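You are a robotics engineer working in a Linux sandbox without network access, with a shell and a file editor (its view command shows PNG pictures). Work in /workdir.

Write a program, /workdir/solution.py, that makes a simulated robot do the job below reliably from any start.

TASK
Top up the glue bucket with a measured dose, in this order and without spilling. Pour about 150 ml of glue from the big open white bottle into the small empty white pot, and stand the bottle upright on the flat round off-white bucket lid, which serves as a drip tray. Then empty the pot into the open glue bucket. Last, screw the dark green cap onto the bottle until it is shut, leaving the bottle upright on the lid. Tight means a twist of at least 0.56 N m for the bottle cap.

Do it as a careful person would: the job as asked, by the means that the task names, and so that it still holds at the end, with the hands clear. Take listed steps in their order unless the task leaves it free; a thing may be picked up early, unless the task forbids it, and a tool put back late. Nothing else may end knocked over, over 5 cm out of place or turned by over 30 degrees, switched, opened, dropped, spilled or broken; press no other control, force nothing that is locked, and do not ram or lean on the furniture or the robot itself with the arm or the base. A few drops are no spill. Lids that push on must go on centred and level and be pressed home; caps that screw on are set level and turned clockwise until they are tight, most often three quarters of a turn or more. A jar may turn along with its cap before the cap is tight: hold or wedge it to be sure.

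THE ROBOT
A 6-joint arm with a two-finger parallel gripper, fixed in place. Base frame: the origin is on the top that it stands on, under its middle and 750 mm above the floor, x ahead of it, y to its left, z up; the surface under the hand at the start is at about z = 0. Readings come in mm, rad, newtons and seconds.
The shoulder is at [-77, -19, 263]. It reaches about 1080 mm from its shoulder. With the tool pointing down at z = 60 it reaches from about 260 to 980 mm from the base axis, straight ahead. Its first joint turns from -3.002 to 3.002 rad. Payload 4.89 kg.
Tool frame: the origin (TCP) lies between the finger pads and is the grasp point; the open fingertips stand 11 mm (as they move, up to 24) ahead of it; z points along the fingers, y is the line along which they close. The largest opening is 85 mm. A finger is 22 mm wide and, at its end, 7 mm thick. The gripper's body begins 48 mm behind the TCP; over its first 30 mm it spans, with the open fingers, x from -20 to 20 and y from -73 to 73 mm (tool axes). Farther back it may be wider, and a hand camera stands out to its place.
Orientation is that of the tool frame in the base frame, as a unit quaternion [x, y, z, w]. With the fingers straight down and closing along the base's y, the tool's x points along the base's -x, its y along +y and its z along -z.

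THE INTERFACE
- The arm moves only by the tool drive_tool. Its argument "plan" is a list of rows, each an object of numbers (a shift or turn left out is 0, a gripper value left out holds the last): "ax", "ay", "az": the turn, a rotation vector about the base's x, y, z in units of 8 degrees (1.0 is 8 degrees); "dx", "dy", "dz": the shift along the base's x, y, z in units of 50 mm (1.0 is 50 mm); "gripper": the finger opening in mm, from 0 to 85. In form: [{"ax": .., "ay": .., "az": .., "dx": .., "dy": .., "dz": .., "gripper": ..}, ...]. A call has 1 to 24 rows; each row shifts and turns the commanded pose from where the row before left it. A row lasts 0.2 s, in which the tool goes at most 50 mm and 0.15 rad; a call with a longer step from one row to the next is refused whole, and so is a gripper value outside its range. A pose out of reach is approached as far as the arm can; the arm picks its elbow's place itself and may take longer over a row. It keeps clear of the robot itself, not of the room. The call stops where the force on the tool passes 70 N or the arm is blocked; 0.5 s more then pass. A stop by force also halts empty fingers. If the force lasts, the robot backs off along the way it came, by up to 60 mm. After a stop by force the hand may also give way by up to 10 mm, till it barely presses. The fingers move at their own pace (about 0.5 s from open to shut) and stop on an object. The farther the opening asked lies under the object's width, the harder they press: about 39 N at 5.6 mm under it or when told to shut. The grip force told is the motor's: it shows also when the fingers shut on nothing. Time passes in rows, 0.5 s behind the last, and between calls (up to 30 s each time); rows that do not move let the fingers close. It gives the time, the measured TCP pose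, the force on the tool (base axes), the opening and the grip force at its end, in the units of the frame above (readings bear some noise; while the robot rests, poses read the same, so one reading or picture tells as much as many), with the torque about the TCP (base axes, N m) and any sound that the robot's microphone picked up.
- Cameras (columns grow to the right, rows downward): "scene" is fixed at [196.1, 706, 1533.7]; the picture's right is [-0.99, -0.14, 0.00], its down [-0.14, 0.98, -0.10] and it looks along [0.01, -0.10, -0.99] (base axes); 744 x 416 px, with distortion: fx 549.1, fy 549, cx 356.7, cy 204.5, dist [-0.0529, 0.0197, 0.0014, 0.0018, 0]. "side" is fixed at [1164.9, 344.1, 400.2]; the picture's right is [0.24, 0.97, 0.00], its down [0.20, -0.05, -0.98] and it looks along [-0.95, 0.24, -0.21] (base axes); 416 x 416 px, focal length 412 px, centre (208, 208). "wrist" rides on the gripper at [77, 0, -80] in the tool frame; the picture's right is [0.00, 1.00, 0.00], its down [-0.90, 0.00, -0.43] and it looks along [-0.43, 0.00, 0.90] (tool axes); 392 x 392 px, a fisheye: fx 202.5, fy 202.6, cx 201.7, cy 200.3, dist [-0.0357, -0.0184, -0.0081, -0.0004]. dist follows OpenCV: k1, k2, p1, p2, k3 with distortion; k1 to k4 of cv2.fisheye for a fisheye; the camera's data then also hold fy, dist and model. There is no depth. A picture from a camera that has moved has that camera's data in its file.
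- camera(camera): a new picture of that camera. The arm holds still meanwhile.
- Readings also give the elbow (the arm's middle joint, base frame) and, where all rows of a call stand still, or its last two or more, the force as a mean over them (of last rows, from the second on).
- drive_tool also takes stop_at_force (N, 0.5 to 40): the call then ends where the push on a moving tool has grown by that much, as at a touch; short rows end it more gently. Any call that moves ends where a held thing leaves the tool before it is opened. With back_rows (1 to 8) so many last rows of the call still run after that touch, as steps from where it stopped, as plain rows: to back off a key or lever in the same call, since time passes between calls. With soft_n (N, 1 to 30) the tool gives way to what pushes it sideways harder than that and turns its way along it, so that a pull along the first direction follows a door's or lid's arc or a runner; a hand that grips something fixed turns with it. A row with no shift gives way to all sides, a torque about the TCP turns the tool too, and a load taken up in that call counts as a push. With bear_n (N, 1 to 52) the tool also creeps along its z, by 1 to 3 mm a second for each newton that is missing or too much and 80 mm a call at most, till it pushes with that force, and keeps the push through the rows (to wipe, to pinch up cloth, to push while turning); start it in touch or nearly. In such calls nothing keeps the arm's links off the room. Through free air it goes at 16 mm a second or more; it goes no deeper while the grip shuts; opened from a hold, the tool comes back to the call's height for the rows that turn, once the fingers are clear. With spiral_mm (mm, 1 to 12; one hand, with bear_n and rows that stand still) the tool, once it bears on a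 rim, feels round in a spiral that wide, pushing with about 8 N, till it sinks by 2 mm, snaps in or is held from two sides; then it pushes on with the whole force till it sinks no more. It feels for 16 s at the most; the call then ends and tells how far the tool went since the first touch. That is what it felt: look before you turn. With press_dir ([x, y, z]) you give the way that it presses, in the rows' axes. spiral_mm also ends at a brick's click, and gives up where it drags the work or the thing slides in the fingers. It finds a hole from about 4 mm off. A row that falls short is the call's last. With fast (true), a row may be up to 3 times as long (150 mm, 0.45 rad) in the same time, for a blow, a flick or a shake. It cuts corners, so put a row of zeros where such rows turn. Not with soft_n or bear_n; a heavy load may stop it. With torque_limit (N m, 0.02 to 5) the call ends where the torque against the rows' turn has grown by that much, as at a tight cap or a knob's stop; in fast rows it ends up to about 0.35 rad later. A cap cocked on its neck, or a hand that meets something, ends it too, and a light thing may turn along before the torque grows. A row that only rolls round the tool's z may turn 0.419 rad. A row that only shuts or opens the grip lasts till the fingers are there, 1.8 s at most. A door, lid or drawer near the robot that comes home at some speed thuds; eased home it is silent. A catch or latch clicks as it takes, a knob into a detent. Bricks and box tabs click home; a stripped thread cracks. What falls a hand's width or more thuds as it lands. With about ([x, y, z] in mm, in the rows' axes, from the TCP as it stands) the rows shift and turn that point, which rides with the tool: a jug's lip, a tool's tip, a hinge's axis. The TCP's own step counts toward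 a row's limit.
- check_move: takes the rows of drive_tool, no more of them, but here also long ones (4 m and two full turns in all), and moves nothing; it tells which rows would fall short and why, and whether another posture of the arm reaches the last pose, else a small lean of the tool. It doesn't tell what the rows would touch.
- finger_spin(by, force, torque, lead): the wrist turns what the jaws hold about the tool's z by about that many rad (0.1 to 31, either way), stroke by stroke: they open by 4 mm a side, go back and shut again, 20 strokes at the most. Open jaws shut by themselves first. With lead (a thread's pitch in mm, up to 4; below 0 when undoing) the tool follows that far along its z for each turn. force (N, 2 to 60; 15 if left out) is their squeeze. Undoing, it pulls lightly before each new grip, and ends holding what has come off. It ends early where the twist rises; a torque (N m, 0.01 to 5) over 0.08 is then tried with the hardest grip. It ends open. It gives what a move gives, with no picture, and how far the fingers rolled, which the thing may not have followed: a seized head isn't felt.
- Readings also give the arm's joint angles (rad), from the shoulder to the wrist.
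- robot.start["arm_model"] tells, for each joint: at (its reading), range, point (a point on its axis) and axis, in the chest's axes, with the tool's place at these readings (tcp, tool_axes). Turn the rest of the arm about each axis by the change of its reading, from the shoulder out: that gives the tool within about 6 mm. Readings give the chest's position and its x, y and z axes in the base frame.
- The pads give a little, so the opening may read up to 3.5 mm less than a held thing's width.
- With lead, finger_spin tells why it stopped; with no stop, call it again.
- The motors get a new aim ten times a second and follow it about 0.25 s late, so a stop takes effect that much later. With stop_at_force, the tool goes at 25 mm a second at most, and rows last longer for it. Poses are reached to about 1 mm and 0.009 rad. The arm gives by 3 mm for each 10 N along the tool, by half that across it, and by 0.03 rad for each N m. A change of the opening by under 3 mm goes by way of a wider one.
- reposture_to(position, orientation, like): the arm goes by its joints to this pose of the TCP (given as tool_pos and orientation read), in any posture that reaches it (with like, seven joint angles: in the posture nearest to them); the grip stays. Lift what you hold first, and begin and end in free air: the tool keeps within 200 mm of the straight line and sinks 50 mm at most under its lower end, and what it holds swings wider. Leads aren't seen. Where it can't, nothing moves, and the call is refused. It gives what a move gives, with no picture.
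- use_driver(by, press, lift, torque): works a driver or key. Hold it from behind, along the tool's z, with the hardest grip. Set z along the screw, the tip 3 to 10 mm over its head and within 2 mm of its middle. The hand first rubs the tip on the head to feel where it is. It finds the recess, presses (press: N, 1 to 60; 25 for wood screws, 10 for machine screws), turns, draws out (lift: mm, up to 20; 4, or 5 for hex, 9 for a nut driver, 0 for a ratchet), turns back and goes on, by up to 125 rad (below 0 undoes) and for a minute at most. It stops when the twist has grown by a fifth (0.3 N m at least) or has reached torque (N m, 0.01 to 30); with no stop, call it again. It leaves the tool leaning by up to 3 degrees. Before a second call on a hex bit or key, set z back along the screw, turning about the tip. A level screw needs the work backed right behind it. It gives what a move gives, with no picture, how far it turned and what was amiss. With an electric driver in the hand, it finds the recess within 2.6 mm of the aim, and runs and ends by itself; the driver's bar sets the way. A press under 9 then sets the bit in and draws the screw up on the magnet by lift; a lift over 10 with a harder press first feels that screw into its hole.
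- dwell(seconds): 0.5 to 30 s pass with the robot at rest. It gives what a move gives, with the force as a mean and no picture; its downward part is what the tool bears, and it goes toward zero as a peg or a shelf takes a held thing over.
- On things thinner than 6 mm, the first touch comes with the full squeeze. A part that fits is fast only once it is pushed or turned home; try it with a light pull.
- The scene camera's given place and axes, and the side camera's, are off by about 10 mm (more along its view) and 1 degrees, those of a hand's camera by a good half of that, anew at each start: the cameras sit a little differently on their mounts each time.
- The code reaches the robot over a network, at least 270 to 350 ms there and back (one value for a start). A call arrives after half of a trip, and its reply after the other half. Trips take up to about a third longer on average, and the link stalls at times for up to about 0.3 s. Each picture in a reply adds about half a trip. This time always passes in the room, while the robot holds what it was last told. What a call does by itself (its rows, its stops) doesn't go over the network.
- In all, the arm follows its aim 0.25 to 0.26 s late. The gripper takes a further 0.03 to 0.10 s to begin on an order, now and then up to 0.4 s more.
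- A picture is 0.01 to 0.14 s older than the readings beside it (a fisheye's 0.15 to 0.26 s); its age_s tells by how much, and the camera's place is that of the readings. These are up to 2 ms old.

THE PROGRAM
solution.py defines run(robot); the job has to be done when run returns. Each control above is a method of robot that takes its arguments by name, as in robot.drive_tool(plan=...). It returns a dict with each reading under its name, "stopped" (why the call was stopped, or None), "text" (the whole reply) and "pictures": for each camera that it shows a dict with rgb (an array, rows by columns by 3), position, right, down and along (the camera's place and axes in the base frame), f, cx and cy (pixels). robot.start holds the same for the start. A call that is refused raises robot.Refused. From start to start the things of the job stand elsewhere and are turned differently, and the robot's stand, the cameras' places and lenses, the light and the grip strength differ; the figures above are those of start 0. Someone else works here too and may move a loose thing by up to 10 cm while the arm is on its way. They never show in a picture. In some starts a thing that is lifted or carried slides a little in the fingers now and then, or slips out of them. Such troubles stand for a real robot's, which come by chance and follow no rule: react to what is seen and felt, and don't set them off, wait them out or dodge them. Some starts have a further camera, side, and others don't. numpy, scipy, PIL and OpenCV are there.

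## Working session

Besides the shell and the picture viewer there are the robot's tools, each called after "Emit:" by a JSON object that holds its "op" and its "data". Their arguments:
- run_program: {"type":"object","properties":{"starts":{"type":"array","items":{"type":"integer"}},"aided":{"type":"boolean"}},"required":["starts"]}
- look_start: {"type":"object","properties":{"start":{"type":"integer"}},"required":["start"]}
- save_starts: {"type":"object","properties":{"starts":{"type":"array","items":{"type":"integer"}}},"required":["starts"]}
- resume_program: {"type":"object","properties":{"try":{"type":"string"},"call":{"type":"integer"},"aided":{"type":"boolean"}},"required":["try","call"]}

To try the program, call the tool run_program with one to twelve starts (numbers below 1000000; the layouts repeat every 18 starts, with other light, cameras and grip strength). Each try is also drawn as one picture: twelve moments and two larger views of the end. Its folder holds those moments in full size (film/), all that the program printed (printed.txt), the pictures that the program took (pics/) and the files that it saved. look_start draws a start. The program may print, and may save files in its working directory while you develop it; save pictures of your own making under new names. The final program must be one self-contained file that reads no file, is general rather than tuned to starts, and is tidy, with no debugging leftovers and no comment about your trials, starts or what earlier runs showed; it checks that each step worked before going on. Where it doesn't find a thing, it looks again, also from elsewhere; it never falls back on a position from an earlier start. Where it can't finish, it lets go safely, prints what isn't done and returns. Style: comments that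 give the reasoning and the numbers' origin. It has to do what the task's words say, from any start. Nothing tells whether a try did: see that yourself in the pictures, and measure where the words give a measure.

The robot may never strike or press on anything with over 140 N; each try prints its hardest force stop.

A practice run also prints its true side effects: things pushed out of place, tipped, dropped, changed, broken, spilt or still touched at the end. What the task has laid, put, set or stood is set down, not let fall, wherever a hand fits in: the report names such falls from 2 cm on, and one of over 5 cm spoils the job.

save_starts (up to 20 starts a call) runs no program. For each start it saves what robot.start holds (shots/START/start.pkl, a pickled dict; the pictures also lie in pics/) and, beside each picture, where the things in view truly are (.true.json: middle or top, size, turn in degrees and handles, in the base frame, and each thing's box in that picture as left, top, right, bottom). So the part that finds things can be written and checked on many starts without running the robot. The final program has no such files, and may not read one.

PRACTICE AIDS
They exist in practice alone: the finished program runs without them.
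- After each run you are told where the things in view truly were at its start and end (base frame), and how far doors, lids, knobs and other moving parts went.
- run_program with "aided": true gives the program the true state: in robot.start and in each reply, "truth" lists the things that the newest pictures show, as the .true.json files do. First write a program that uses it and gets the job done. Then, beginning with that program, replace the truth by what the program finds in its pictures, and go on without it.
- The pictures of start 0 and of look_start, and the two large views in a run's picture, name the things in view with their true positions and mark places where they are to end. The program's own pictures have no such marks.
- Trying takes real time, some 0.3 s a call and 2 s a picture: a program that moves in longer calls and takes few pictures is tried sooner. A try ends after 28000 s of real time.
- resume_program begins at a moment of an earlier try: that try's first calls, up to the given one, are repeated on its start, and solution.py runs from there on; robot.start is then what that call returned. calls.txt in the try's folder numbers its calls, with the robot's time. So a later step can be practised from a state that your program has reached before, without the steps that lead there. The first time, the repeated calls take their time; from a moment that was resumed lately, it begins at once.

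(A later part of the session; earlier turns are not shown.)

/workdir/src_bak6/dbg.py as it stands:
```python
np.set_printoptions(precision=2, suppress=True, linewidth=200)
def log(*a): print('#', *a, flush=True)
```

```bash
cd /workdir/runs; for r in 053*; do echo "$r: $(grep -E 'TIP|^Poured' $r/log.txt | sed 's/# TIP peak //; s/brink /b/; s/poured /p/' | tr '\n' '|') $(grep -E 'rest 30' $r/log.txt | awk '{printf "%s ", $NF}')"; done; for r in 053_start133 053_start129; do echo == $r; grep -A26 "^Poured" $r/log.txt | cut -c1-200; done
```

```text
053_start120:  
053_start121: 89.37 b84.90 p0.0|88.16 b84.12 p117.4|Poured 151 ml.| 36.3 36.3 36.3 
053_start122: 89.37 b84.90 p0.0|88.30 b84.22 p115.2|Poured 155 ml.| 37.6 37.3 36.8 
053_start123: 89.37 b84.90 p0.0|89.53 b85.11 p95.3|Poured 148 ml.| 37.0 36.5 36.5 
053_start124: 89.37 b84.90 p0.0|89.58 b85.14 p94.5|Poured 154 ml.| 37.3 36.9 36.3 
053_start125: 89.37 b84.90 p0.0|89.53 b85.11 p95.3|Poured 168 ml.| 36.3 36.3 36.3 
053_start126: 89.37 b84.90 p0.0|88.30 b84.22 p115.2|88.47 b84.73 p135.2|Poured 165 ml.| 37.2 37.0 36.5 36.5 
053_start127: 89.37 b84.90 p0.0|87.66 b83.76 p125.6|87.82 b84.15 p138.8|Poured 159 ml.| 36.9 36.2 36.2 36.2 
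053_start128: 89.37 b84.90 p0.0|88.21 b84.15 p116.7|Poured 171 ml.| 37.5 37.1 37.1 
053_start129: 89.37 b84.90 p0.0|89.58 b85.14 p94.5|Poured 152 ml.| 36.2 36.2 36.2 
053_start130: 89.37 b84.90 p0.0|89.36 b84.90 p1.5|89.37 b85.00 p98.2|Poured 151 ml.| 36.4 36.7 36.5 36.5 
053_start133: 89.37 b84.90 p0.0|90.40 b85.74 p81.2|Poured 148 ml.| 36.1 36.1 36.1 
== 053_start133
Poured 148 ml.
#      spot lid fish [289.9 566.    0. ] d [-1.1  3.4] sh 0.60 r 102.8 no 
#      spot lid scene [291.7 562.    0. ] d [ 0.6 -0.6] sh 1.00 r 101.6 ok 
# 260 move_held<carry<stand_bottle 45  p [290.  344.8 463.3] F [0.6 0.1 0. ] T [-0.01  0.01 -0.04] w 0.0 q6 2.35 STOP stopped in row 12: the held thing left the tool; the commanded pose is now the mea
Trouble while trying to stand the bottle on the lid: stopped in row 12: the held thing left the tool; the commanded pose is now the measured one.
#    truth {}
#    truth {}
# 262 retreat<release<let_go 2  p [289.2 344.1 503.7] F [-0.1  0.   0.1] T [-0.02  0.01 -0.01] w 0.0 q6 2.35 
# 264 grip<release<let_go 1  p [289.2 344.  503.7] F [ 0.1  0.1 -0.1] T [-0.03 -0.03 -0.01] w 85.3 q6 2.35 
# 266 retreat<release<let_go 5  p [256.4 258.2 561. ] F [-0.7  0.3  0.2] T [ 0.02 -0.05 -0.08] w 85.3 q6 0.57 
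# 270 travel_to<travel<look_into_bucket 16  p [348.6 319.9 438.5] F [0.  0.  0.3] T [ 0.02  0.01 -0.02] w 85.3 q6 1.18 
# 277 travel_to<travel<look_into_bucket 25  p [294.5 361.7 440.7] F [-0.6  0.5 -0.4] T [ 0.   -0.03  0.01] w 85.3 q6 -1.80 
#      spot bucket fish [267.6 270.8   0. ] d [-0.8 -1.8] sh 0.96 r 92.6 ok 
#      spot bucket fish [267.9 270.9   0. ] d [-0.6 -1.8] sh 0.89 r 93.1 ok 
Lifting the bottle out of the bucket.
# 284 travel_to<travel<fish_bottle 18  p [201.5 432.3 238.4] F [-0.6  0.6  0.1] T [-0.01 -0.05  0.  ] w 85.3 q6 -0.02 
# 289 touch<grasp<fish_bottle 8 {'stop_at_force': 6} p [239.5 330.  235.2] F [ 0.  -0.9  0.5] T [-0.05  0.01  0.02] w 85.3 q6 -0.03 
# 290 go<settle<grasp 1  p [239.3 330.  235.2] F [ 0.2 -0.1  0. ] T [-0.02  0.02  0.03] w 85.3 q6 -0.03 
# 291 go<settle<grasp 1  p [237.9 329.4 236.3] F [ 0.8  0.3 -0.4] T [-0.01  0.02 -0.02] w 85.3 q6 -0.02 
# 293 grip<grasp<fish_bottle 1  p [237.7 329.  236.8] F [-0.9 -1.4 -0.2] T [-0.24  0.39 -0.06] w 38.4 q6 -0.03 
WATCHDOG 298.3 2599.4648683071136
== 053_start129
Poured 152 ml.
#      spot lid fish [280.6 623.    0. ] d [-0.   2.8] sh 0.56 r 102.3 no 
#      spot lid scene [281.  619.3   0. ] d [ 0.4 -0.9] sh 1.00 r 101.3 ok 
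# 245 move_held<carry<stand_bottle 37  p [269.1 447.6 462.9] F [0.5 0.4 0.8] T [0.01 0.02 0.01] w 0.0 q6 0.64 STOP stopped in row 17: the held thing left the tool; the commanded pose is now the measur
Trouble while trying to stand the bottle on the lid: stopped in row 17: the held thing left the tool; the commanded pose is now the measured one.
#    truth {}
#    truth {}
# 247 retreat<release<let_go 2  p [268.6 448.1 503.5] F [ 0.1  0.1 -0.2] T [-0.05 -0.03 -0.03] w 0.0 q6 0.65 
# 248 grip<release<let_go 1  p [268.6 448.2 503.2] F [ 0.  -0.2  0. ] T [-0.04 -0.01  0.02] w 85.3 q6 0.65 
# 250 retreat<release<let_go 5  p [351.4 399.6 558.4] F [ 0.3 -0.9  0.6] T [ 0.03 -0.01  0.02] w 85.3 q6 0.51 
#      spot bottle fish [165.4 450.5   0. ] d [-103.6    3. ] sh 0.61 r 17.8 ok 
# 256 travel_to<travel<approach 21  p [115.4 533.9 286.8] F [-0.7 -0.1  0.3] T [ 0.04 -0.01  0.07] w 85.3 q6 -0.36 
#      spot lid scene [294.6 652.7   0. ] d [13.9 32.5] sh 0.83 r 101.3 ok 
#      spot bucket fish [267.6 321.7   0. ] d [-1.6  0.6] sh 0.81 r 93.4 ok 
#      spot bucket scene [268.9 321.7   0. ] d [-0.3  0.5] sh 1.00 r 93.2 ok 
#      spot pot fish [ 92.6 561.9   0. ] d [-1.1 -1.6] sh 0.43 r 54.6 no 
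#      spot pot scene [ 46.3 609.3   0. ] d [-47.4  45.8] sh 0.57 r 48.8 no 
#      spot cap scene [  1. 828.   0.] d [-0.2  0.2] sh 1.00 r 21.9 ok 
Trouble while trying to stand the bottle on the lid: the lid has been moved.
#    truth {}
#    truth {}
# 261 travel_to<travel<approach 3  p [134.2 539.1 288.1] F [1.3 0.2 0.2] T [0.04 0.   0.01] w 85.3 q6 -0.28 
#      spot lid scene [294.4 652.6   0. ] d [-0.2 -0.1] sh 0.69 r 101.5 ok 
#      spot bucket fish [267.9 322.    0. ] d [-1.3  0.9] sh 0.76 r 93.5 ok 
#      spot bucket scene [268.9 321.7   0. ] d [-0.4  0.6] sh 1.00 r 93.3 ok 
#      spot pot fish [ 92.5 561.9   0. ] d [-1.2 -1.6] sh 0.39 r 54.5 no 
#      spot pot scene [129.5 640.4   0. ] d [35.8 76.9] sh 0.43 r 53.2 no 
```

```bash
cd /workdir/runs; ls 053_start120/pics/*.png | head -12; python - <<'E'
import cv2,glob,numpy as np
fs=sorted(glob.glob('053_start120/pics/*wrist.png'))[1:5]
a=np.hstack([cv2.imread(f) for f in fs]); s=cv2.imread('053_start120/pics/000_scene.png')
o=np.zeros((392+416,a.shape[1],3),np.uint8); o[:392]=a; o[392:,:s.shape[1]]=s[:416]; cv2.imwrite('/tmp/m.png',o)
E
```

```text
053_start120/pics/000_scene.png
053_start120/pics/000_side.png
053_start120/pics/000_wrist.png
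053_start120/pics/005_wrist.png
053_start120/pics/007_wrist.png
053_start120/pics/010_wrist.png
053_start120/pics/012_wrist.png
053_start120/pics/015_wrist.png
053_start120/pics/017_wrist.png
053_start120/pics/020_wrist.png
053_start120/pics/022_wrist.png
053_start120/pics/025_wrist.png
```

View /tmp/m.png

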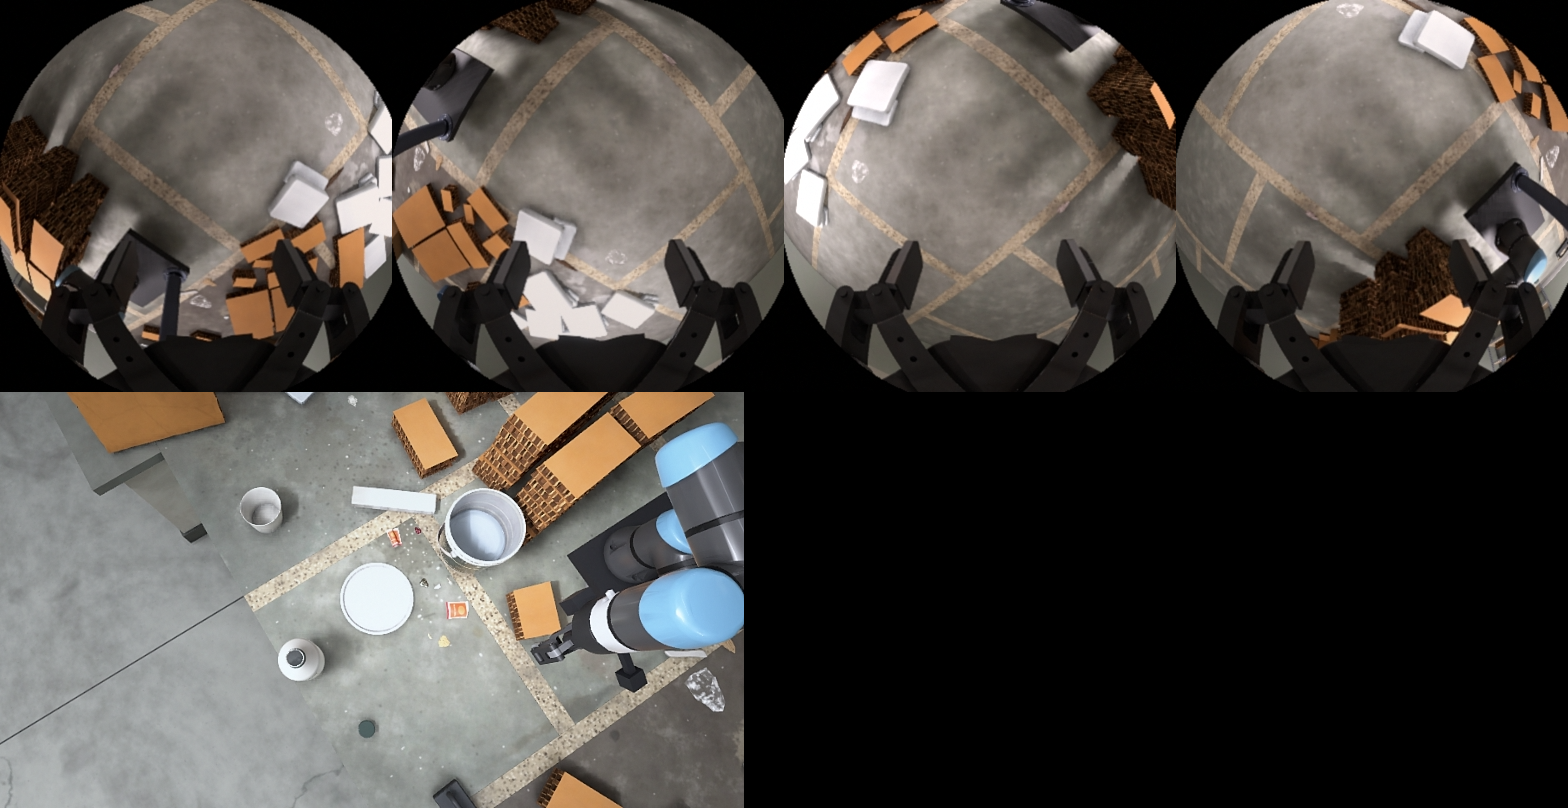

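```bash
cd /workdir/src; ls; wc -l *.py; cat b.sh; cat head.py
```

```text
b.sh
dbg.py
e_1.py
e_2.py
e_3.py
ed.py
head.py
log.txt
lvl.py
lvl2.py
p1_geom.py
p2_see.py
p3_world.py
p4_arm.py
p5_plan.py
p6_hand.py
p7_job.py
t1.py
t10.py
t11.py
t12.py
t13.py
t14.py
t15.py
t16.py
t17.py
t18.py
t19.py
t2.py
t20.py
t21.py
t22.py
t23.py
t24.py
t25.py
t26.py
t27.py
t28.py
t29.py
t3.py
t30.py
t31.py
t32.py
t33.py
t34.py
t35.py
t36.py
t4.py
t5.py
t6.py
t7.py
t8.py
t9.py
tl.py
tr.py
tw.py
x1.py
x2.py
x3.py
x4.py
x5.py
x6.py
x7.py
xd.py
xe.py
xf.py
xg.py
     5 dbg.py
   184 e_1.py
    98 e_2.py
    56 e_3.py
     6 ed.py
    24 head.py
    18 lvl.py
    17 lvl2.py
   128 p1_geom.py
   178 p2_see.py
   201 p3_world.py
   115 p4_arm.py
   294 p5_plan.py
   308 p6_hand.py
   417 p7_job.py
    25 t1.py
    13 t10.py
    12 t11.py
    14 t12.py
    12 t13.py
     6 t14.py
    14 t15.py
     8 t16.py
    30 t17.py
    14 t18.py
    11 t19.py
    17 t2.py
    10 t20.py
     9 t21.py
    15 t22.py
     8 t23.py
    10 t24.py
     8 t25.py
    21 t26.py
    34 t27.py
    10 t28.py
     7 t29.py
    34 t3.py
    11 t30.py
    14 t31.py
    16 t32.py
    20 t33.py
    19 t34.py
    12 t35.py
    22 t36.py
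    38 t4.py
    15 t5.py
     8 t6.py
     8 t7.py
    19 t8.py
    14 t9.py
    12 tl.py
    28 tr.py
    12 tw.py
    16 x1.py
     5 x2.py
     8 x3.py
    23 x4.py
    29 x5.py
    27 x6.py
    25 x7.py
    57 xd.py
    11 xe.py
    16 xf.py
    20 xg.py
  2896 total
cd /workdir/src; (for f in head.py p1_geom.py p2_see.py p3_world.py p4_arm.py p5_plan.py p6_hand.py; do cat $f; printf '\n\n'; done; cat p7_job.py; if [ $# -gt 0 ]; then for f in dbg.py "$@"; do printf '\n\n'; cat $f; done; fi) > ../solution.py; python -c "exec(open('../solution.py').read())"
"""Top up the glue bucket with a dose of 150 ml, and shut the bottle.

1. The wrist camera finds the five round things of the job by their outlines,
   calibrates the cameras on them and maps the clutter between them.
2. The pot is fetched to the bucket's side. The bottle, held by its neck, is
   tipped over the bucket's rim into the pot, and weighed between the tips.
3. The bottle is stood on the lid, and the pot is emptied into the bucket.
4. The cap is hooked over the neck, screwed shut and tightened by torque.

Each step checks its result. After trouble the held thing is set down, things
are looked for again, and the step begins anew.

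Lengths are in mm, forces in N and angles in rad unless a name or a comment
says otherwise. A thing's place, or foot, is the middle of its underside.
"""
from itertools import product
from typing import NamedTuple

import cv2
import numpy as np
from scipy import ndimage, optimize, sparse
from scipy.sparse.csgraph import dijkstra
from scipy.spatial import ConvexHull
from scipy.spatial.transform import Rotation
```

```bash
cd /workdir/src; cat p7_job.py
```

```text
# --------------------------------------------------------------------- job

DOSE = 150.0  # ml
ENOUGH = 139.0  # a tip is sure only to 7 ml, so a smaller one would bring the dose no nearer
NEWTONS_PER_ML = 0.01354  # sodium silicate glue, by the label: 1.38 g/ml
# A brisk tip, held for 1.8 s, lets out 0.52 of the glue that stands over the
# mouth's lower edge. That is 43 ml for each degree beyond the brink.
BRINK = 84.9  # degrees, for the bottle as it is filled
ML_PER_DEGREE = 43.0
SHARE_PER_TIP = 0.52
EMPTY_POT = 0.3  # N

CAP_SHUT = 13.0  # mm that the cap sinks over the mouth: 10 till its thread takes, then 3 in 260 degrees
SCREWING = 20.0  # N; about half of what makes the cap slide in the fingers
TIGHT = 0.56  # N m
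# There is no second hand to hold the bottle, so it is wedged against the lid:
# its foot bears 0.0085 N m for each N on it. Its own 9 N and a push just under
# the robot's stop at 70 N make that 0.64 N m.
WEDGE = 66.0
TIP_OPENING, TIP_REACH = 24.0, 23.5  # the fingertips then stand near the cap's edge, so far ahead of the TCP


class Job(Worker):
    """The steps of the job. Each can be begun again after trouble."""

    def __init__(self, robot):
        super().__init__(robot)
        self.full_weight = None
        self.poured = 0.0
        self.brink = BRINK
        self.peak = None  # of a tip that isn't weighed yet
        self.emptied = False
        self.cap_tried = False
        self.cap_shut = False
        self.cap_tight = False

    def weigh(self, seconds=30):
        """The force reading's grain of 0.5 N averages out to 0.03 N, or 2 ml, in 30 s."""
        self.arm.rest(seconds)
        return -self.arm.force[2]

    def pour_heading(self):
        """The heading from the bucket to the pot, if the pot stands right for the pour."""
        reach = self.world.places[POT] - self.world.places[BUCKET]
        if abs(norm(reach) - POUR_REACH) < 14 and pour_room(self.world, bearing(reach)) > MARGIN - 3:
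            return bearing(reach)
        return None

    def fetch_pot(self):
        if self.pour_heading() is None:
            spot = plan_pour(self.world)
            self.carry(self.take([(grip, (spot, None)) for grip in WALL_GRIPS])[1])
            self.set_down()

    def fill_pot(self):
        if self.poured > ENOUGH:
            return
        if self.world.in_bucket(self.world.places[BOTTLE]):
            self.stand_bottle()  # it is taken anew from the drip tray
        self.fetch_pot()
        toward, bucket = self.pour_heading(), self.world.places[BUCKET]
        if toward is None:
            raise Trouble("the pot doesn't stand where the stream will fall")
        (foot, _), poses = self.take([(NECK_GRIP, (bottle_over(bucket, toward), toward))])
        self.carry_up(poses, [BUCKET, POT])
        hanging = NECK_GRIP.pose(foot, toward)
        if self.arm.touch(hanging, 6, 15):
            raise Trouble("the bottle met the bucket")
        self.arm.settle(hanging)
        self.dose(bucket, toward, hanging)

    def dose(self, bucket, toward, hanging):
        """Pour in short tips, and weigh the hanging bottle between them."""
        # Each grip sets the bottle a little differently, so the first tip is sure only to a third.
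        for share in [2 / 3] + [0.9] * 7:
            self.reckon()
            if self.poured > ENOUGH:
                print("Poured %.0f ml." % self.poured)
                return
            self.check_aim(bucket + POUR_REACH * heading(toward))
            wanted = min(share * (DOSE - self.poured), 100)  # rather short: none can be taken back
            peak = self.brink + (self.poured + wanted / SHARE_PER_TIP) / ML_PER_DEGREE
            self.tip_bottle(bucket, toward, min(peak, STEEPEST))
            self.arm.go(hanging, 7)
            self.arm.rest(1)
        raise Trouble("only %.0f ml have come out" % self.poured)

    def reckon(self):
        """Weigh what has been poured, and learn the brink from the last tip."""
        weight = self.weigh()
        if not self.holding():
            raise Trouble("the bottle has slipped")
        self.full_weight = self.full_weight or weight
        before, self.poured = self.poured, (self.full_weight - weight) / NEWTONS_PER_ML
        if self.peak and self.poured - before > 10:
            self.brink = self.peak - (before + (self.poured - before) / SHARE_PER_TIP) / ML_PER_DEGREE
        elif self.peak:
            self.brink += 0.7
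        self.peak = None

    def check_aim(self, target):
        """No tip without the pot in sight under the stream."""
        place = self.spot(POT, self.look())
        if place is None:
            place = self.spot(POT, self.look("scene"), share=0.6)
        if place is not None:
            self.world.put(POT, place)
        if place is None or level_gap(place, target) > 20:
            raise Trouble("the pot isn't where the stream will fall")

    def tip_bottle(self, bucket, toward, peak):
        """Up to the peak, hold and back out of the flow in one call, so that the
        network's delays don't change the dose."""
        poses = bottle_tipped(bucket, toward, np.linspace(0, peak, 25))
        self.carry(line(self.arm.aim, poses[0], 7))
        on_rim = self.trail[-1]
        try:
            self.carry(poses[1:13])
            self.carry(poses[13:] + poses[-1:] * 9 + poses[-2:-5:-1])
            self.peak = peak
            self.back_out(lambda pose: pose is on_rim)
        except Trouble:
            # Nearly upright, it drops into the bucket foot first and keeps its glue.
            if self.arm.width < 2 and norm(turn_between(on_rim.R, self.arm.aim.R)) > rad(14):
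                self.release()
                raise Spill("the bottle has slipped out while it was tipped") from None
            raise

    def fish_bottle(self):
        """Lift the bottle out of the bucket, if that is where it has slipped to."""
        foot, tilt = self.look_into_bucket()
        if foot is None:
            self.world.put(BOTTLE, self.seek(BOTTLE))
            return
        print("Lifting the bottle out of the bucket.")
        self.world.put(BOTTLE, foot + turn(tilt) @ UP * BOTTLE.height)  # the empty hand keeps clear of its neck
        grip, poses = plan_fishing(self.world, self.arm.q, foot, tilt)
        self.travel(poses[0].backed(STAND_OFF), grip.opening)
        self.grasp(grip, poses[0])
        self.carry(poses[1:])
        self.arm.rest(15)  # it drips off

    def look_into_bucket(self):
        """The foot and the tilt of the bottle in it: upright, or wedged toward any side."""
        views = []
        for pose in self.over(BUCKET, 250):
            self.travel(pose)
            views.append(self.look())
        places = [place for view in views if (place := self.spot(BUCKET, view, 40, 0.6)) is not None]
        if places:  # the fall may have shifted it
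            self.world.put(BUCKET, np.mean(places, 0))
        bucket = self.world.places[BUCKET]
        guesses = [(bucket + (BUCKET_FLOOR + BOTTLE.height) * UP, np.zeros(3), REST - BOTTLE.radius)]
        guesses += [(*bottle_wedged(bucket, toward), 12) for toward in HEADINGS]
        found = []
        for mouth, tilt, reach in guesses:
            righted = [view.righted(tilt, mouth) for view in views]
            foot, score = search(righted, BOTTLE, mouth - BOTTLE.height * UP, reach, 2)
            found.append((score, mouth + turn(tilt) @ (foot - mouth), tilt))
        score, foot, tilt = max(found, key=lambda guess: guess[0])
        return (foot, tilt) if score > 0.3 else (None, None)

    def on_lid(self):
        return level_gap(self.world.places[BOTTLE], self.world.places[LID]) < 40

    def stand_bottle(self):
        world = self.world
        if not self.held and world.in_bucket(world.places[BOTTLE]):
            self.fish_bottle()
        if not self.held:
            if self.on_lid():
                return
            self.carry(self.take([(NECK_GRIP, (place_on_lid(world), None))])[1])
        for _ in range(3):
            self.review([LID])
            if level_gap(self.stance()[0], place_on_lid(world)) < 5:
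                break
            _, feet, towards = plan_route(world, self.held, self.stance(), (place_on_lid(world), None))
            if feet is None:
                raise Trouble("no way to the lid with this grip")
            self.carry(along_route(world, self.held, self.stance(), feet, towards))
        self.set_down()
        self.review([LID])
        if not self.on_lid():
            raise Trouble("the bottle doesn't stand in the lid's middle")

    def empty_pot(self):
        if self.emptied:
            return
        bucket = self.world.places[BUCKET]
        options = plan_emptying(self.world)
        if not options:
            raise Trouble("no room to tip the pot over the bucket")
        (foot, toward), poses = self.take(options)
        grip = self.held
        self.carry_up(poses, [BUCKET])
        self.arm.settle(grip.pose(foot, toward))
        self.carry(pot_tipped(grip, bucket, toward, np.linspace(0, POT_TILT, 25)[1:]))
        for _ in range(8):
            if self.weigh(5) < EMPTY_POT + 0.15:
                break
        else:
            raise Trouble("the pot doesn't run empty")
        self.arm.rest(5)  # the last drops
        self.emptied = True
        self.back_out()
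        self.set_down()

    def close_bottle(self):
        if self.world.places[CAP][2] < BOTTLE.height / 2:
            self.stand_bottle()
            if self.cap_tried:
                self.right_cap()
            self.cap_tried = True
            self.put_cap_on()
        if not self.cap_shut:
            self.screw_cap()
        if not self.cap_tight:
            self.tighten_cap()
        self.review([LID])
        if level_gap(self.world.places[BOTTLE], self.world.places[LID]) > LID.radius - BOTTLE.radius:
            raise Trouble("the shut bottle doesn't stand wholly on the lid")

    def right_cap(self):
        """A cap that has fallen may lie in a tight place, or either way up."""
        world = self.world
        self.locate(CAP)
        for _ in range(6):
            room, toward = max((CAP_GRIP.room_to_take(world, world.places[CAP], t), t) for t in HEADINGS)
            if room > MARGIN and self.cap_lies_top_up(toward):
                return
            spot, toward = plan_turning(world)
            if level_gap(spot, world.places[CAP]) > 0:
                self.carry(self.take([(grip, (spot, None)) for grip in CAP_GRIPS])[1])
                self.set_down()
            else:
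                print("Turning the cap over.")
                self.approach(CAP_GRIP, toward)
                self.turn_cap(world.places[CAP], toward)
        raise Trouble("the cap doesn't come to lie top up")

    def cap_lies_top_up(self, toward):
        """The cap's hollow is felt more surely than it is seen."""
        arm = self.arm
        self.approach(CAP_GRIP, toward)
        foot, above = self.world.places[CAP], arm.aim
        arm.grip(0)
        top_up = arm.touch(CAP_GRIP.pose(foot + CAP.height / 2 * UP, toward), 3, 3)
        arm.go(above)
        arm.grip(CAP_GRIP.opening)
        return top_up

    def turn_cap(self, foot, toward):
        """Two quarter turns. Between them the cap stands on its edge, and the
        barely opened fingers keep it from rolling away."""
        arm = self.arm
        flat, on_edge, clear = (foot + z * UP for z in (CAP.height / 2, CAP.radius, 30))
        try:
            arm.go(cap_turning(flat, toward, -1)[0].backed(40))
            for side, start, end in ((-1, flat, on_edge), (1, on_edge, flat)):
                arm.settle(cap_turning(start, toward, side)[0])
                arm.grip(0)
                arm.follow(cap_turning(clear, toward, side))
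                arm.touch(cap_turning(end, toward, side)[-1].shifted(-3 * UP), 3, 2)
                arm.grip(52)
                if side < 0:
                    arm.follow(cap_turning(on_edge, toward, 1)[::-1])
        finally:
            arm.grip(CAP_GRIP.opening)
            arm.retreat(arm.aim.backed(50))
            arm.go(CAP_GRIP.pose(foot, toward).backed(STAND_OFF))
        self.locate(CAP)

    def put_cap_on(self):
        """The mouth is measured first, so that the cap's way is short."""
        self.travel(self.over(BOTTLE, 55)[0], CAP_GRIP.opening)
        self.measure(BOTTLE)
        self.carry(self.take([(CAP_GRIP, CAP_GRIP.stance(hover)) for hover in self.over(BOTTLE, 55)])[1])
        place = self.spot(BOTTLE, self.look(), share=0.6)
        sure = place is not None and level_gap(place, self.world.places[BOTTLE]) < 4
        for _ in range(3):
            if not sure:
                self.measure(BOTTLE)
            if not self.on_lid():
                raise Trouble("the bottle has been moved off the lid")
            if self.hook_cap(self.world.places[BOTTLE] + BOTTLE.height * UP):
                return
            sure = False
        raise Trouble("the cap doesn't go over the neck")

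    def hook_cap(self, mouth):
        """The cap has only a millimetre of play, and the light bottle follows a cap
        that is rubbed over its rim. So one edge of the cap is dipped beside the
        neck and draws it to the middle; the cap is level again before it sinks to
        the thread. That forgives 4 mm. Tells whether it is left sitting there."""
        arm = self.arm
        toward = self.stance()[1]
        low_side, level = -heading(toward), CAP_GRIP.pose(mouth, toward)
        tilt = np.cross(UP, low_side) * rad(20)
        tilted = level.turned(tilt, mouth).shifted(7.5 * low_side)
        seated = False
        try:
            self.carry(line(arm.aim, tilted.shifted(24 * UP), 20))
            arm.settle(tilted.shifted(16 * UP))
            if arm.touch(tilted.shifted(-10 * UP), 2.5, 2):
                felt = (arm.pose.p - tilted.p) * UP  # takes in a slide of the cap in the fingers
                hooked = tilted.shifted(felt + UP - 10 * low_side)
                arm.follow(line(arm.aim, hooked, 2.5)
                           + [hooked.turned(-tilt * k / 8, mouth + 16 * low_side - 6 * UP) for k in range(1, 9)])
                arm.go(Pose(level.p * FLAT + arm.aim.p * UP, level.R), 2)
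                # The neck takes in 10 mm, of which the tilted cap had gone 0 to 4.
                seated = arm.touch(level.shifted(felt - 16 * UP), 3, 2) and (level.p + felt - arm.pose.p)[2] > 3
        finally:
            if seated or not self.holding():  # a cap that has slipped out here is looked for on the neck first
                self.world.places[CAP], self.held = mouth - CAP_SHUT * UP, None
                arm.grip(CAP_GRIP.opening)
            arm.retreat(Pose(arm.aim.p * FLAT + (level.p[2] + 30) * UP, arm.aim.R), 10)
        return self.held is None

    def cap_on_bottle(self):
        """The foot of the cap on the bottle, measured anew."""
        world = self.world
        if level_gap(self.arm.pose.p, world.places[CAP]) > 60:
            self.travel(self.over(CAP, 55)[0], CAP_GRIP.opening)
        try:
            world.put(BOTTLE, self.measure(CAP))
        except Trouble:
            if self.spot(BOTTLE, self.look(), share=0.6) is not None:  # its mouth is bare
                world.put(CAP, world.places[CAP])
                self.cap_shut = False
            raise
        return world.places[CAP]

    def upright_at(self, foot):
        """The hand's pose for a cap at `foot`, at the hand's present heading."""
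        return CAP_GRIP.pose(foot, CAP_GRIP.stance(self.arm.aim)[1])

    def screw_cap(self):
        """Turn the cap till the bottle turns along. With the push on it, that
        takes 0.25 N m, while the thread drags with 0.07."""
        arm = self.arm
        foot = self.cap_on_bottle()
        for _ in range(3):
            above = self.upright_at(foot + 30 * UP)
            arm.go(above)
            arm.follow([above.rolled(back) for back in np.linspace(0, -2.75 - arm.q[5], 16)[1:]])  # the wrist turns 3 rad either way
            try:
                arm.settle(self.upright_at(foot + 2 * UP))
                arm.grip(0)
                for roll in [0] * 2 + [0.69] * 8:
                    if abs(arm.width - CAP_GRIP.width) > 4:
                        raise Trouble("the fingers have not got the cap")
                    arm.push(SCREWING, roll)
                    if arm.torque[2] > 0.16:
                        self.cap_shut = True
                        return
            finally:
                arm.retreat(arm.pose, 4)  # takes off the push
                arm.grip(CAP_GRIP.opening)
                arm.retreat(self.upright_at(foot + 30 * UP))
        raise Trouble("the cap doesn't shut")

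    def tighten_cap(self):
        """The cap would slide through the fingers under the wedging push, so the
        fingertips push and turn on its top."""
        arm = self.arm
        pose = Pose(self.cap_on_bottle() + (CAP.height + TIP_REACH) * UP, arm.aim.R)
        arm.grip(TIP_OPENING)
        try:
            arm.settle(pose.shifted(12 * UP))
            if not arm.touch(pose.shifted(-6 * UP), 3, 2):
                raise Trouble("the fingertips met no cap")
            if arm.pose.p[2] > pose.p[2] + 2.5:
                self.cap_shut = False
                raise Trouble("the cap stands too high")
            for force in (18, 36, 54):  # by steps, so that side forces don't rock the bottle
                arm.push(force)
            twists = [self.twist_cap() for _ in range(4)]
            while len(twists) < 6 and np.mean(sorted(twists)[-3:]) < TIGHT + 0.02:
                twists.append(self.twist_cap())
        finally:
            arm.retreat(Pose(pose.p + 8 * UP, arm.pose.R), 5)
            arm.grip(CAP_GRIP.opening)
            arm.retreat(Pose(pose.p + 30 * UP, arm.aim.R))
        twist = np.mean(sorted(twists)[-3:])  # a single reading has a grain of 0.025 N m
        if twist < TIGHT:
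            raise Trouble("the cap took only %.2f N m" % twist)
        self.cap_tight = True
        print("Tightened the cap with %.2f N m." % twist)

    def twist_cap(self):
        """Turn by 5 degrees under the full push. Gives the twist that is left a
        quarter of a second later, which is a tenth under its peak."""
        arm = self.arm
        for _ in range(8):
            arm.push(WEDGE)
            if arm.width > TIP_OPENING + 6.5:  # the push alone spreads them by 4 mm
                raise Trouble("a fingertip is sliding off the cap")
            if arm.force[2] > WEDGE - 3:
                break
        arm.follow(line(arm.aim, arm.aim.rolled(0.09), angle=0.031))
        return arm.torque[2]


def run(robot):
    job = Job(robot)
    steps = [("find the things", job.survey),
             ("pour 150 ml into the pot", job.fill_pot),
             ("stand the bottle on the lid", job.stand_bottle),
             ("empty the pot into the bucket", job.empty_pot),
             ("screw the cap on tight", job.close_bottle)]
    for number, (what, step) in enumerate(steps):
        if not job.insist(what, step):
            print("Not done: %s." % "; ".join(what for what, _ in steps[number:]))
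            return
    job.arm.attempt(line(job.arm.aim, job.arm.aim.backed(60)), 85)
    print("Done.")
```

```bash
cd /workdir/src; cat p6_hand.py; cat xd.py dbg.py
```

```text
# ---------------------------------------------------- looking and handling

class Worker:
    """Finding, taking, carrying and setting down."""

    def __init__(self, robot):
        self.arm = Arm(robot)
        self.world = World()
        self.first_scene = (robot.start["pictures"]["scene"], self.arm.q)
        self.held = None  # the Grip in use
        self.trail = []  # the poses through which the held thing has come

    def look(self, camera="wrist"):
        return self.world.view(self.arm.picture(camera))

    def travel(self, pose, opening=85):
        self.travel_to(solve([pose])[0], opening)

    def travel_to(self, q, opening=85):
        path = None if np.isnan(q).any() else plan_travel(self.world, self.arm.q, q)
        if path is None:
            raise Trouble("no free way for the hand")
        self.arm.aim = self.arm.pose
        self.arm.follow(poses_of(path), opening)

    def glide(self, pose):
        """A short move, with or without a thing, that may roll the hand far."""
        q = solve([self.arm.aim, pose])
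        path = None if np.isnan(q).any() else joint_path(q)
        if path is None or self.world.room(path, self.arm.width, CAP) < 0:
            raise Trouble("no room to turn the hand")
        (self.carry if self.held else self.arm.follow)(poses_of(path))

    def survey(self):
        """Find the five things, calibrate the cameras and map the clutter."""
        scene = self.world.view(self.first_scene[0])
        hint = search([scene], LID, SHOULDER * FLAT, 1100, 3.5)[0]
        # From 540 mm up, four quarter turns of the hand show all within 500 mm.
        for swing in (0, 0.5, -0.5, 1.1, -1.1):
            toward = np.clip(wrap(bearing(hint - SHOULDER) + swing), -1.4, 2.9)
            spot = SHOULDER * FLAT + 600 * heading(toward)
            q = solve([Pose(spot + 540 * UP, leaning(toward))])[0]
            shots = []
            for q[5] in np.array([-3, -1, 1, 3]) * np.pi / 4 * (1 if self.arm.q[5] < 0 else -1):
                self.travel_to(q)
                shots.append((self.look(), self.arm.q))
            sightings = self.find_all([view for view, _ in shots], scene, spot)
            if sightings:
                break
        else:
            raise Trouble("the things of the job are not all to be seen")
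        shots += [(scene, self.first_scene[1]), (self.look("scene"), self.arm.q)]
        # Two more views from over the bucket show the room round it.
        for pose in self.over(BUCKET, 290):
            self.travel(pose)
            shots.append((self.look(), self.arm.q))
            sightings += self.sightings([shots[-1][0]], THINGS)
        self.world.calibrate(sightings)
        for view, q in shots:
            self.world.carve(self.world.view(view.picture), q)
        self.world.settle()

    def find_all(self, views, scene, spot):
        """Each thing found improves the calibration, which sharpens the search
        for the next. Gives the sightings, or None if a thing is missing."""
        world = self.world
        world.places.clear()
        sightings = []
        for thing in THINGS:
            if sightings:
                world.places[thing], _ = search(views, thing, spot, 560, 3.5, world.rivals(thing))
            else:  # the views don't agree well enough yet to be laid over each other
                world.places[thing] = np.median([search([v], thing, spot, 450, 4)[0] for v in views], 0)
            seen = self.sightings(views + [scene], [thing])
            if len(seen) < 2:
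                print("Looking for the %s from elsewhere." % thing.name)
                world.places.clear()
                return None
            sightings += seen
            world.calibrate(sightings)
            for view in views:
                view.correct(world.mounts[1])
        return sightings

    def sightings(self, views, things):
        found = []
        for view, thing in product(views, things):
            place, score = search([view], thing, self.world.places[thing], 25 if view.fisheye else 50, 2.5)
            fit = best_fit(view, thing, place)
            if score > 0.35 and fit.share > 0.6:
                found.append((view, thing, view.local(fit.place + thing.rings[0][0] * UP)))
        return found

    def over(self, thing, height):
        """Two poses over a thing, with the camera on opposite sides of it."""
        out = (self.world.places[thing] - SHOULDER) * FLAT
        z = self.world.places[thing][2] + thing.height + height
        # Any nearer, the elbow meets the post; any farther, it is stretched.
        radius = np.clip(norm(out), 430, np.interp(z, [90, 240, 330, 400, 550], [905, 880, 850, 815, 700]))
        place = SHOULDER * FLAT + radius * out / norm(out) + z * UP
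        towards = bearing(out) + np.array([1, -1]) * np.pi / 2
        poses = [Pose(place - 35 * heading(toward), leaning(toward)) for toward in towards]
        return sorted(poses, key=lambda pose: abs(solve([pose])[0, 5] - self.arm.q[5]))

    def spot(self, thing, view, reach=130, share=0.45):
        """Where a view shows at least a share of a thing's outline near its last place, or None."""
        place, score = search([view], thing, self.world.places[thing], reach, 2.5, self.world.rivals(thing))
        fit = best_fit(view, thing, place)
        # Dark gaps and the bottle's mouth look half like the cap, but are fainter or of another size.
        alike = score > (0.55 if thing is CAP else 0.3) and abs(fit.radius / thing.rings[0][1] - 1) < 0.13
        return fit.place if alike and fit.share > share else None

    def seek(self, thing):
        """Find a thing that isn't to be seen from where the hand is. Two views must
        agree: a look-alike at another height shows at a different place in each."""
        print("Looking for the %s from elsewhere." % thing.name)
        hints = []
        for height, reach in ((200, 150), (290, 300), (400, 450)):
            for pose in self.over(thing, height):
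                try:
                    self.travel(pose)
                except Trouble:
                    continue
                hints.append(self.spot(thing, self.look("scene"), reach, 0.6))
                place = self.spot(thing, self.look(), reach, 0.6)
                if place is not None and any(hint is not None and level_gap(hint, place) < 15 for hint in hints):
                    return place
                hints.append(place)
        raise (Spill if thing is BOTTLE else Trouble)("the %s isn't to be seen standing anywhere near" % thing.name)

    def locate(self, thing):
        """Look where a thing stands now."""
        place = self.spot(thing, self.look())
        self.world.put(thing, self.seek(thing) if place is None else place)
        return self.world.places[thing]

    def measure(self, thing):
        """Place a thing that the hand is over to a millimetre: what is left of
        the camera's error cancels between views from opposite sides."""
        places = []
        for pose in self.over(thing, 55):
            self.glide(pose)
            places.append(self.spot(thing, self.look(), share=0.5))
            if places[-1] is None:
                raise Trouble("the %s isn't to be seen under the hand" % thing.name)
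        self.world.places[thing] = np.mean(places, 0)
        return self.world.places[thing]

    def review(self, things):
        """Check on things from where the hand is. One that is hidden counts as
        unmoved; one that has been moved calls for a new plan."""
        views = [self.look(), self.look("scene")]
        moved = []
        for thing in things:
            places = [place for view in views if (place := self.spot(thing, view, share=0.65)) is not None]
            if places and level_gap(np.array(places), self.world.places[thing]).min() > 9:
                self.world.put(thing, places[0])
                moved.append(thing.name)
        return moved

    def expect(self, things):
        moved = self.review(things)
        if moved:
            raise Trouble("the %s has been moved" % " and the ".join(moved))

    def take(self, options):
        """Grasp a thing for the cheapest of the options (grip, goal stance).
        Gives that goal and the poses that lead to it."""
        world, thing = self.world, options[0][0].thing
        foot = world.places[thing]
        plans = [(*plan_route(world, grip, (foot, None), goal), grip, goal) for grip, goal in options]
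        for _, feet, towards, grip, goal in sorted(plans, key=lambda plan: plan[0]):
            if feet is not None and grip.room(world, along_route(world, grip, (foot, towards[0]), feet, towards)) > 2:
                self.approach(grip, towards[0])
                self.grasp(grip, grip.pose(world.places[thing], towards[0]))
                return goal, along_route(world, grip, self.stance(), feet, towards)
        raise Trouble("no way to take and carry the %s" % thing.name)

    def approach(self, grip, toward):
        """Bring the open fingers near a thing, looking twice on the way."""
        world, thing = self.world, grip.thing
        foot = world.places[thing]
        stand_off = grip.pose(foot, toward).backed(STAND_OFF)
        self.travel(stand_off, grip.opening)
        self.expect([other for other, _ in world.others(thing)])
        for _ in range(2):
            place = self.spot(thing, self.look())
            if place is None or level_gap(place, foot) > 15:
                self.arm.go(stand_off)
                world.put(thing, self.seek(thing) if place is None else place)
                raise Trouble("the %s isn't where it was" % thing.name)
            world.put(thing, place)
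            self.arm.settle(grip.pose(place, toward).backed(55))

    def grasp(self, grip, pose):
        arm, name = self.arm, grip.thing.name
        self.held, self.trail = grip, []
        if arm.touch(pose, 6, 15):
            if grip.thing is not CAP or norm(arm.pose.p - pose.p) > 9:
                raise Trouble("the fingers met something on their way to the %s" % name)
            pose = arm.pose.backed(3)  # a fingertip is on something flat beside the cap
        arm.settle(pose)
        arm.grip(0)
        if not self.holding():
            raise Trouble("the fingers have not got the %s" % name)
        self.trail = [pose]

    def holding(self):
        return self.held is not None and abs(self.arm.width - self.held.width) < 4

    def stance(self):
        return self.held.stance(self.arm.aim)

    def carry(self, poses):
        self.trail += poses
        self.move_held(poses)

    def move_held(self, poses):
        """Move along the trail, either way. It then ends where the thing has come to."""
        try:
            self.arm.follow(poses)
        finally:
            gaps = [norm(pose.p - self.arm.aim.p) + 100 * norm(pose.R - self.arm.aim.R) for pose in self.trail]
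            del self.trail[np.argmin(gaps) + 1:]
        if not self.holding():
            raise Trouble("the %s has slipped" % self.held.thing.name)

    def back_out(self, far_enough=None):
        """Take the held thing back along its trail, to the first pose that is far
        enough or else the whole way."""
        poses = [self.arm.aim]
        for pose in self.trail[::-1]:
            poses += line(poses[-1], pose, 31, 0.1)
            if far_enough and far_enough(pose):
                break
        self.move_held(poses[1:])

    def can_stand(self, pose):
        """Whether the held thing is low over even ground."""
        foot = self.held.stance(pose)[0]
        return foot[2] < LID.height + LIFT + self.held.sag + 2 and self.world.even(self.held.thing, foot)

    def carry_up(self, poses, watched):
        """Before the held thing rises high, feel for the ground under it to tell a
        slide in the fingers, and look at the things that it is bound for."""
        low = max([k + 1 for k, pose in enumerate(poses) if self.can_stand(pose)], default=0)
        if low:
            self.carry(poses[:low])
            foot, toward = self.stance()
            gap = 7 + self.held.sag  # scraps on the bench are up to 6 mm thick
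            if self.arm.touch(self.held.pose(self.world.under(foot) + gap * UP, toward), 4, 3):
                raise Trouble("the %s has slid down in the fingers" % self.held.thing.name)
            self.arm.go(poses[low - 1])
        self.expect(watched)
        self.carry(poses[low:])

    def set_down(self):
        """Lower the held thing till it stands, and let go of it."""
        arm = self.arm
        foot, _ = self.stance()
        if not arm.touch(arm.aim.shifted(-(foot[2] + 8) * UP), 4, 3):
            raise Trouble("the %s met no ground" % self.held.thing.name)
        arm.go(arm.aim.shifted(-1.5 * UP))  # the rest of its weight, at 0.3 mm for each N
        self.release()

    def release(self):
        arm, grip = self.arm, self.held
        self.world.put(grip.thing, self.stance()[0])
        self.held = None
        if arm.width < 2:  # what has slipped out may stand right beside the fingers
            arm.retreat(arm.aim.shifted(40 * UP))
        arm.grip(grip.opening)
        arm.retreat(max(arm.aim.backed(STAND_OFF), arm.aim.shifted(STAND_OFF * UP),
                        key=lambda pose: min(grip.room_to_pass(self.world, arm.aim, pose), MARGIN)))
        if grip.thing is not BOTTLE or not self.world.in_bucket(self.world.places[BOTTLE]):  # there it may lean
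            self.locate(grip.thing)

    def let_go(self):
        """After trouble: set down what is held, if need be where it was taken
        from, and draw the hand back."""
        for far_enough in (self.can_stand, self.can_stand, None, None):
            try:
                if self.held and self.trail and self.arm.width > self.held.width / 2:
                    self.back_out(far_enough)
                    self.set_down()
                elif self.held:
                    self.release()
            except Trouble as trouble:
                print("Trouble in letting go: %s." % trouble)

    def insist(self, what, step):
        """Try a step till it works. Tells whether it did. The same trouble four
        times running isn't chance."""
        troubles = []
        try:
            for _ in range(12):
                try:
                    step()
                    return True
                except Trouble as trouble:
                    print("Trouble while trying to %s: %s." % (what, trouble))
                    troubles.append(str(trouble))
                self.let_go()
                if troubles[-4:] == troubles[-1:] * 4:
                    break
        except Spill as spill:
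            print("Stopping, as glue will have been spilt: %s." % spill)
        return False
# debugging overlay
import sys as _sys
_T = {'t': 0.0, 'truth': {}}
_NM = {'glue bucket': 'bucket', 'bucket lid': 'lid', 'glue pot': 'pot', 'glue refill bottle': 'bottle'}
def _caller():
    f = _sys._getframe(2); out = []
    while f and len(out) < 3:
        if f.f_code.co_name not in ('follow', 'attempt', '<listcomp>', 'run', '<module>', 'w'): out.append(f.f_code.co_name)
        if f.f_code.co_name == 'run': break
        f = f.f_back
    return '<'.join(out)
def _note(r):
    _T['t'] = r.get('time', _T['t'])
    if r.get('truth') and r.get('pictures'):
        _T['truth'] = {_NM.get(x['name'], 'cap' if x['name'].endswith('cap') else x['name'][:10]): x for x in r['truth']}
def _tr(n):
    x = _T['truth'].get(n)
    return '' if x is None else 'T%s y%s t%s' % (x['centre'], x.get('yaw'), x.get('tilt'))
_read = Arm.read
def read(self, r): _note(r); _read(self, r)
Arm.read = read
def picture(self, camera):
    r = self.robot.camera(camera=camera); _note(r); return r['pictures'][camera]
Arm.picture = picture
_att = Arm.attempt
def attempt(self, poses, opening=None, **o):
    s = _att(self, poses, opening, **o)
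    log('%.0f' % _T['t'], _caller(), len(poses), o or '', 'p', self.pose.p.round(1), 'F', self.force.round(1), 'T', self.torque, 'w', self.width, 'q6 %.2f' % self.q[5], ('STOP ' + s[:90]) if s else '')
    return s
Arm.attempt = attempt
_rest = Arm.rest
def rest(self, t):
    _rest(self, t); log('%.0f' % _T['t'], 'rest', t, self.force, self.torque, self.width)
Arm.rest = rest
_fit = best_fit
def best_fit(view, thing, place):
    _T['fit'] = _fit(view, thing, place); return _T['fit']
_spot = Worker.spot
def spot(self, thing, view, *a, **k):
    p = _spot(self, thing, view, *a, **k); f = _T['fit']
    if f.share > 0.3: log('     spot', thing.name, 'fish' if view.fisheye else 'scene', f.place.round(1), 'd', (f.place - self.world.places[thing])[:2].round(1), 'sh %.2f r %.1f' % (f.share, f.radius), 'ok' if p is not None else 'no', _tr(thing.name))
    return p
Worker.spot = spot
_tip = Job.tip_bottle
def tip_bottle(self, bucket, toward, peak):
    log('TIP peak %.2f brink %.2f poured %.1f' % (peak, self.brink, self.poured)); _tip(self, bucket, toward, peak)
Job.tip_bottle = tip_bottle
_lg = Worker.let_go
def let_go(self):
    self.look(); log('   truth', {n: _tr(n) for n in _T['truth'] if n in ('pot', 'bottle', 'cap', 'lid', 'bucket')}); self.look('scene'); log('   truth', {n: _tr(n) for n in _T['truth'] if n in ('pot', 'bottle', 'cap', 'lid', 'bucket')}); _lg(self)
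Worker.let_go = let_go
import time as _time
_T0 = _time.time()
_note0 = _note
def _note(r):
    _note0(r)
    if _T['t'] > 1200 or _time.time() - _T0 > 2300: print('WATCHDOG', _T['t'], _time.time() - _T0); raise SystemExit
np.set_printoptions(precision=2, suppress=True, linewidth=200)
_LOG = open('log.txt', 'w')
import builtins as _b
def log(*a): _b.print('#', *a, file=_LOG, flush=True)
def print(*a, **k): _b.print(*a, **k); _b.print(*a, file=_LOG, flush=True)
```

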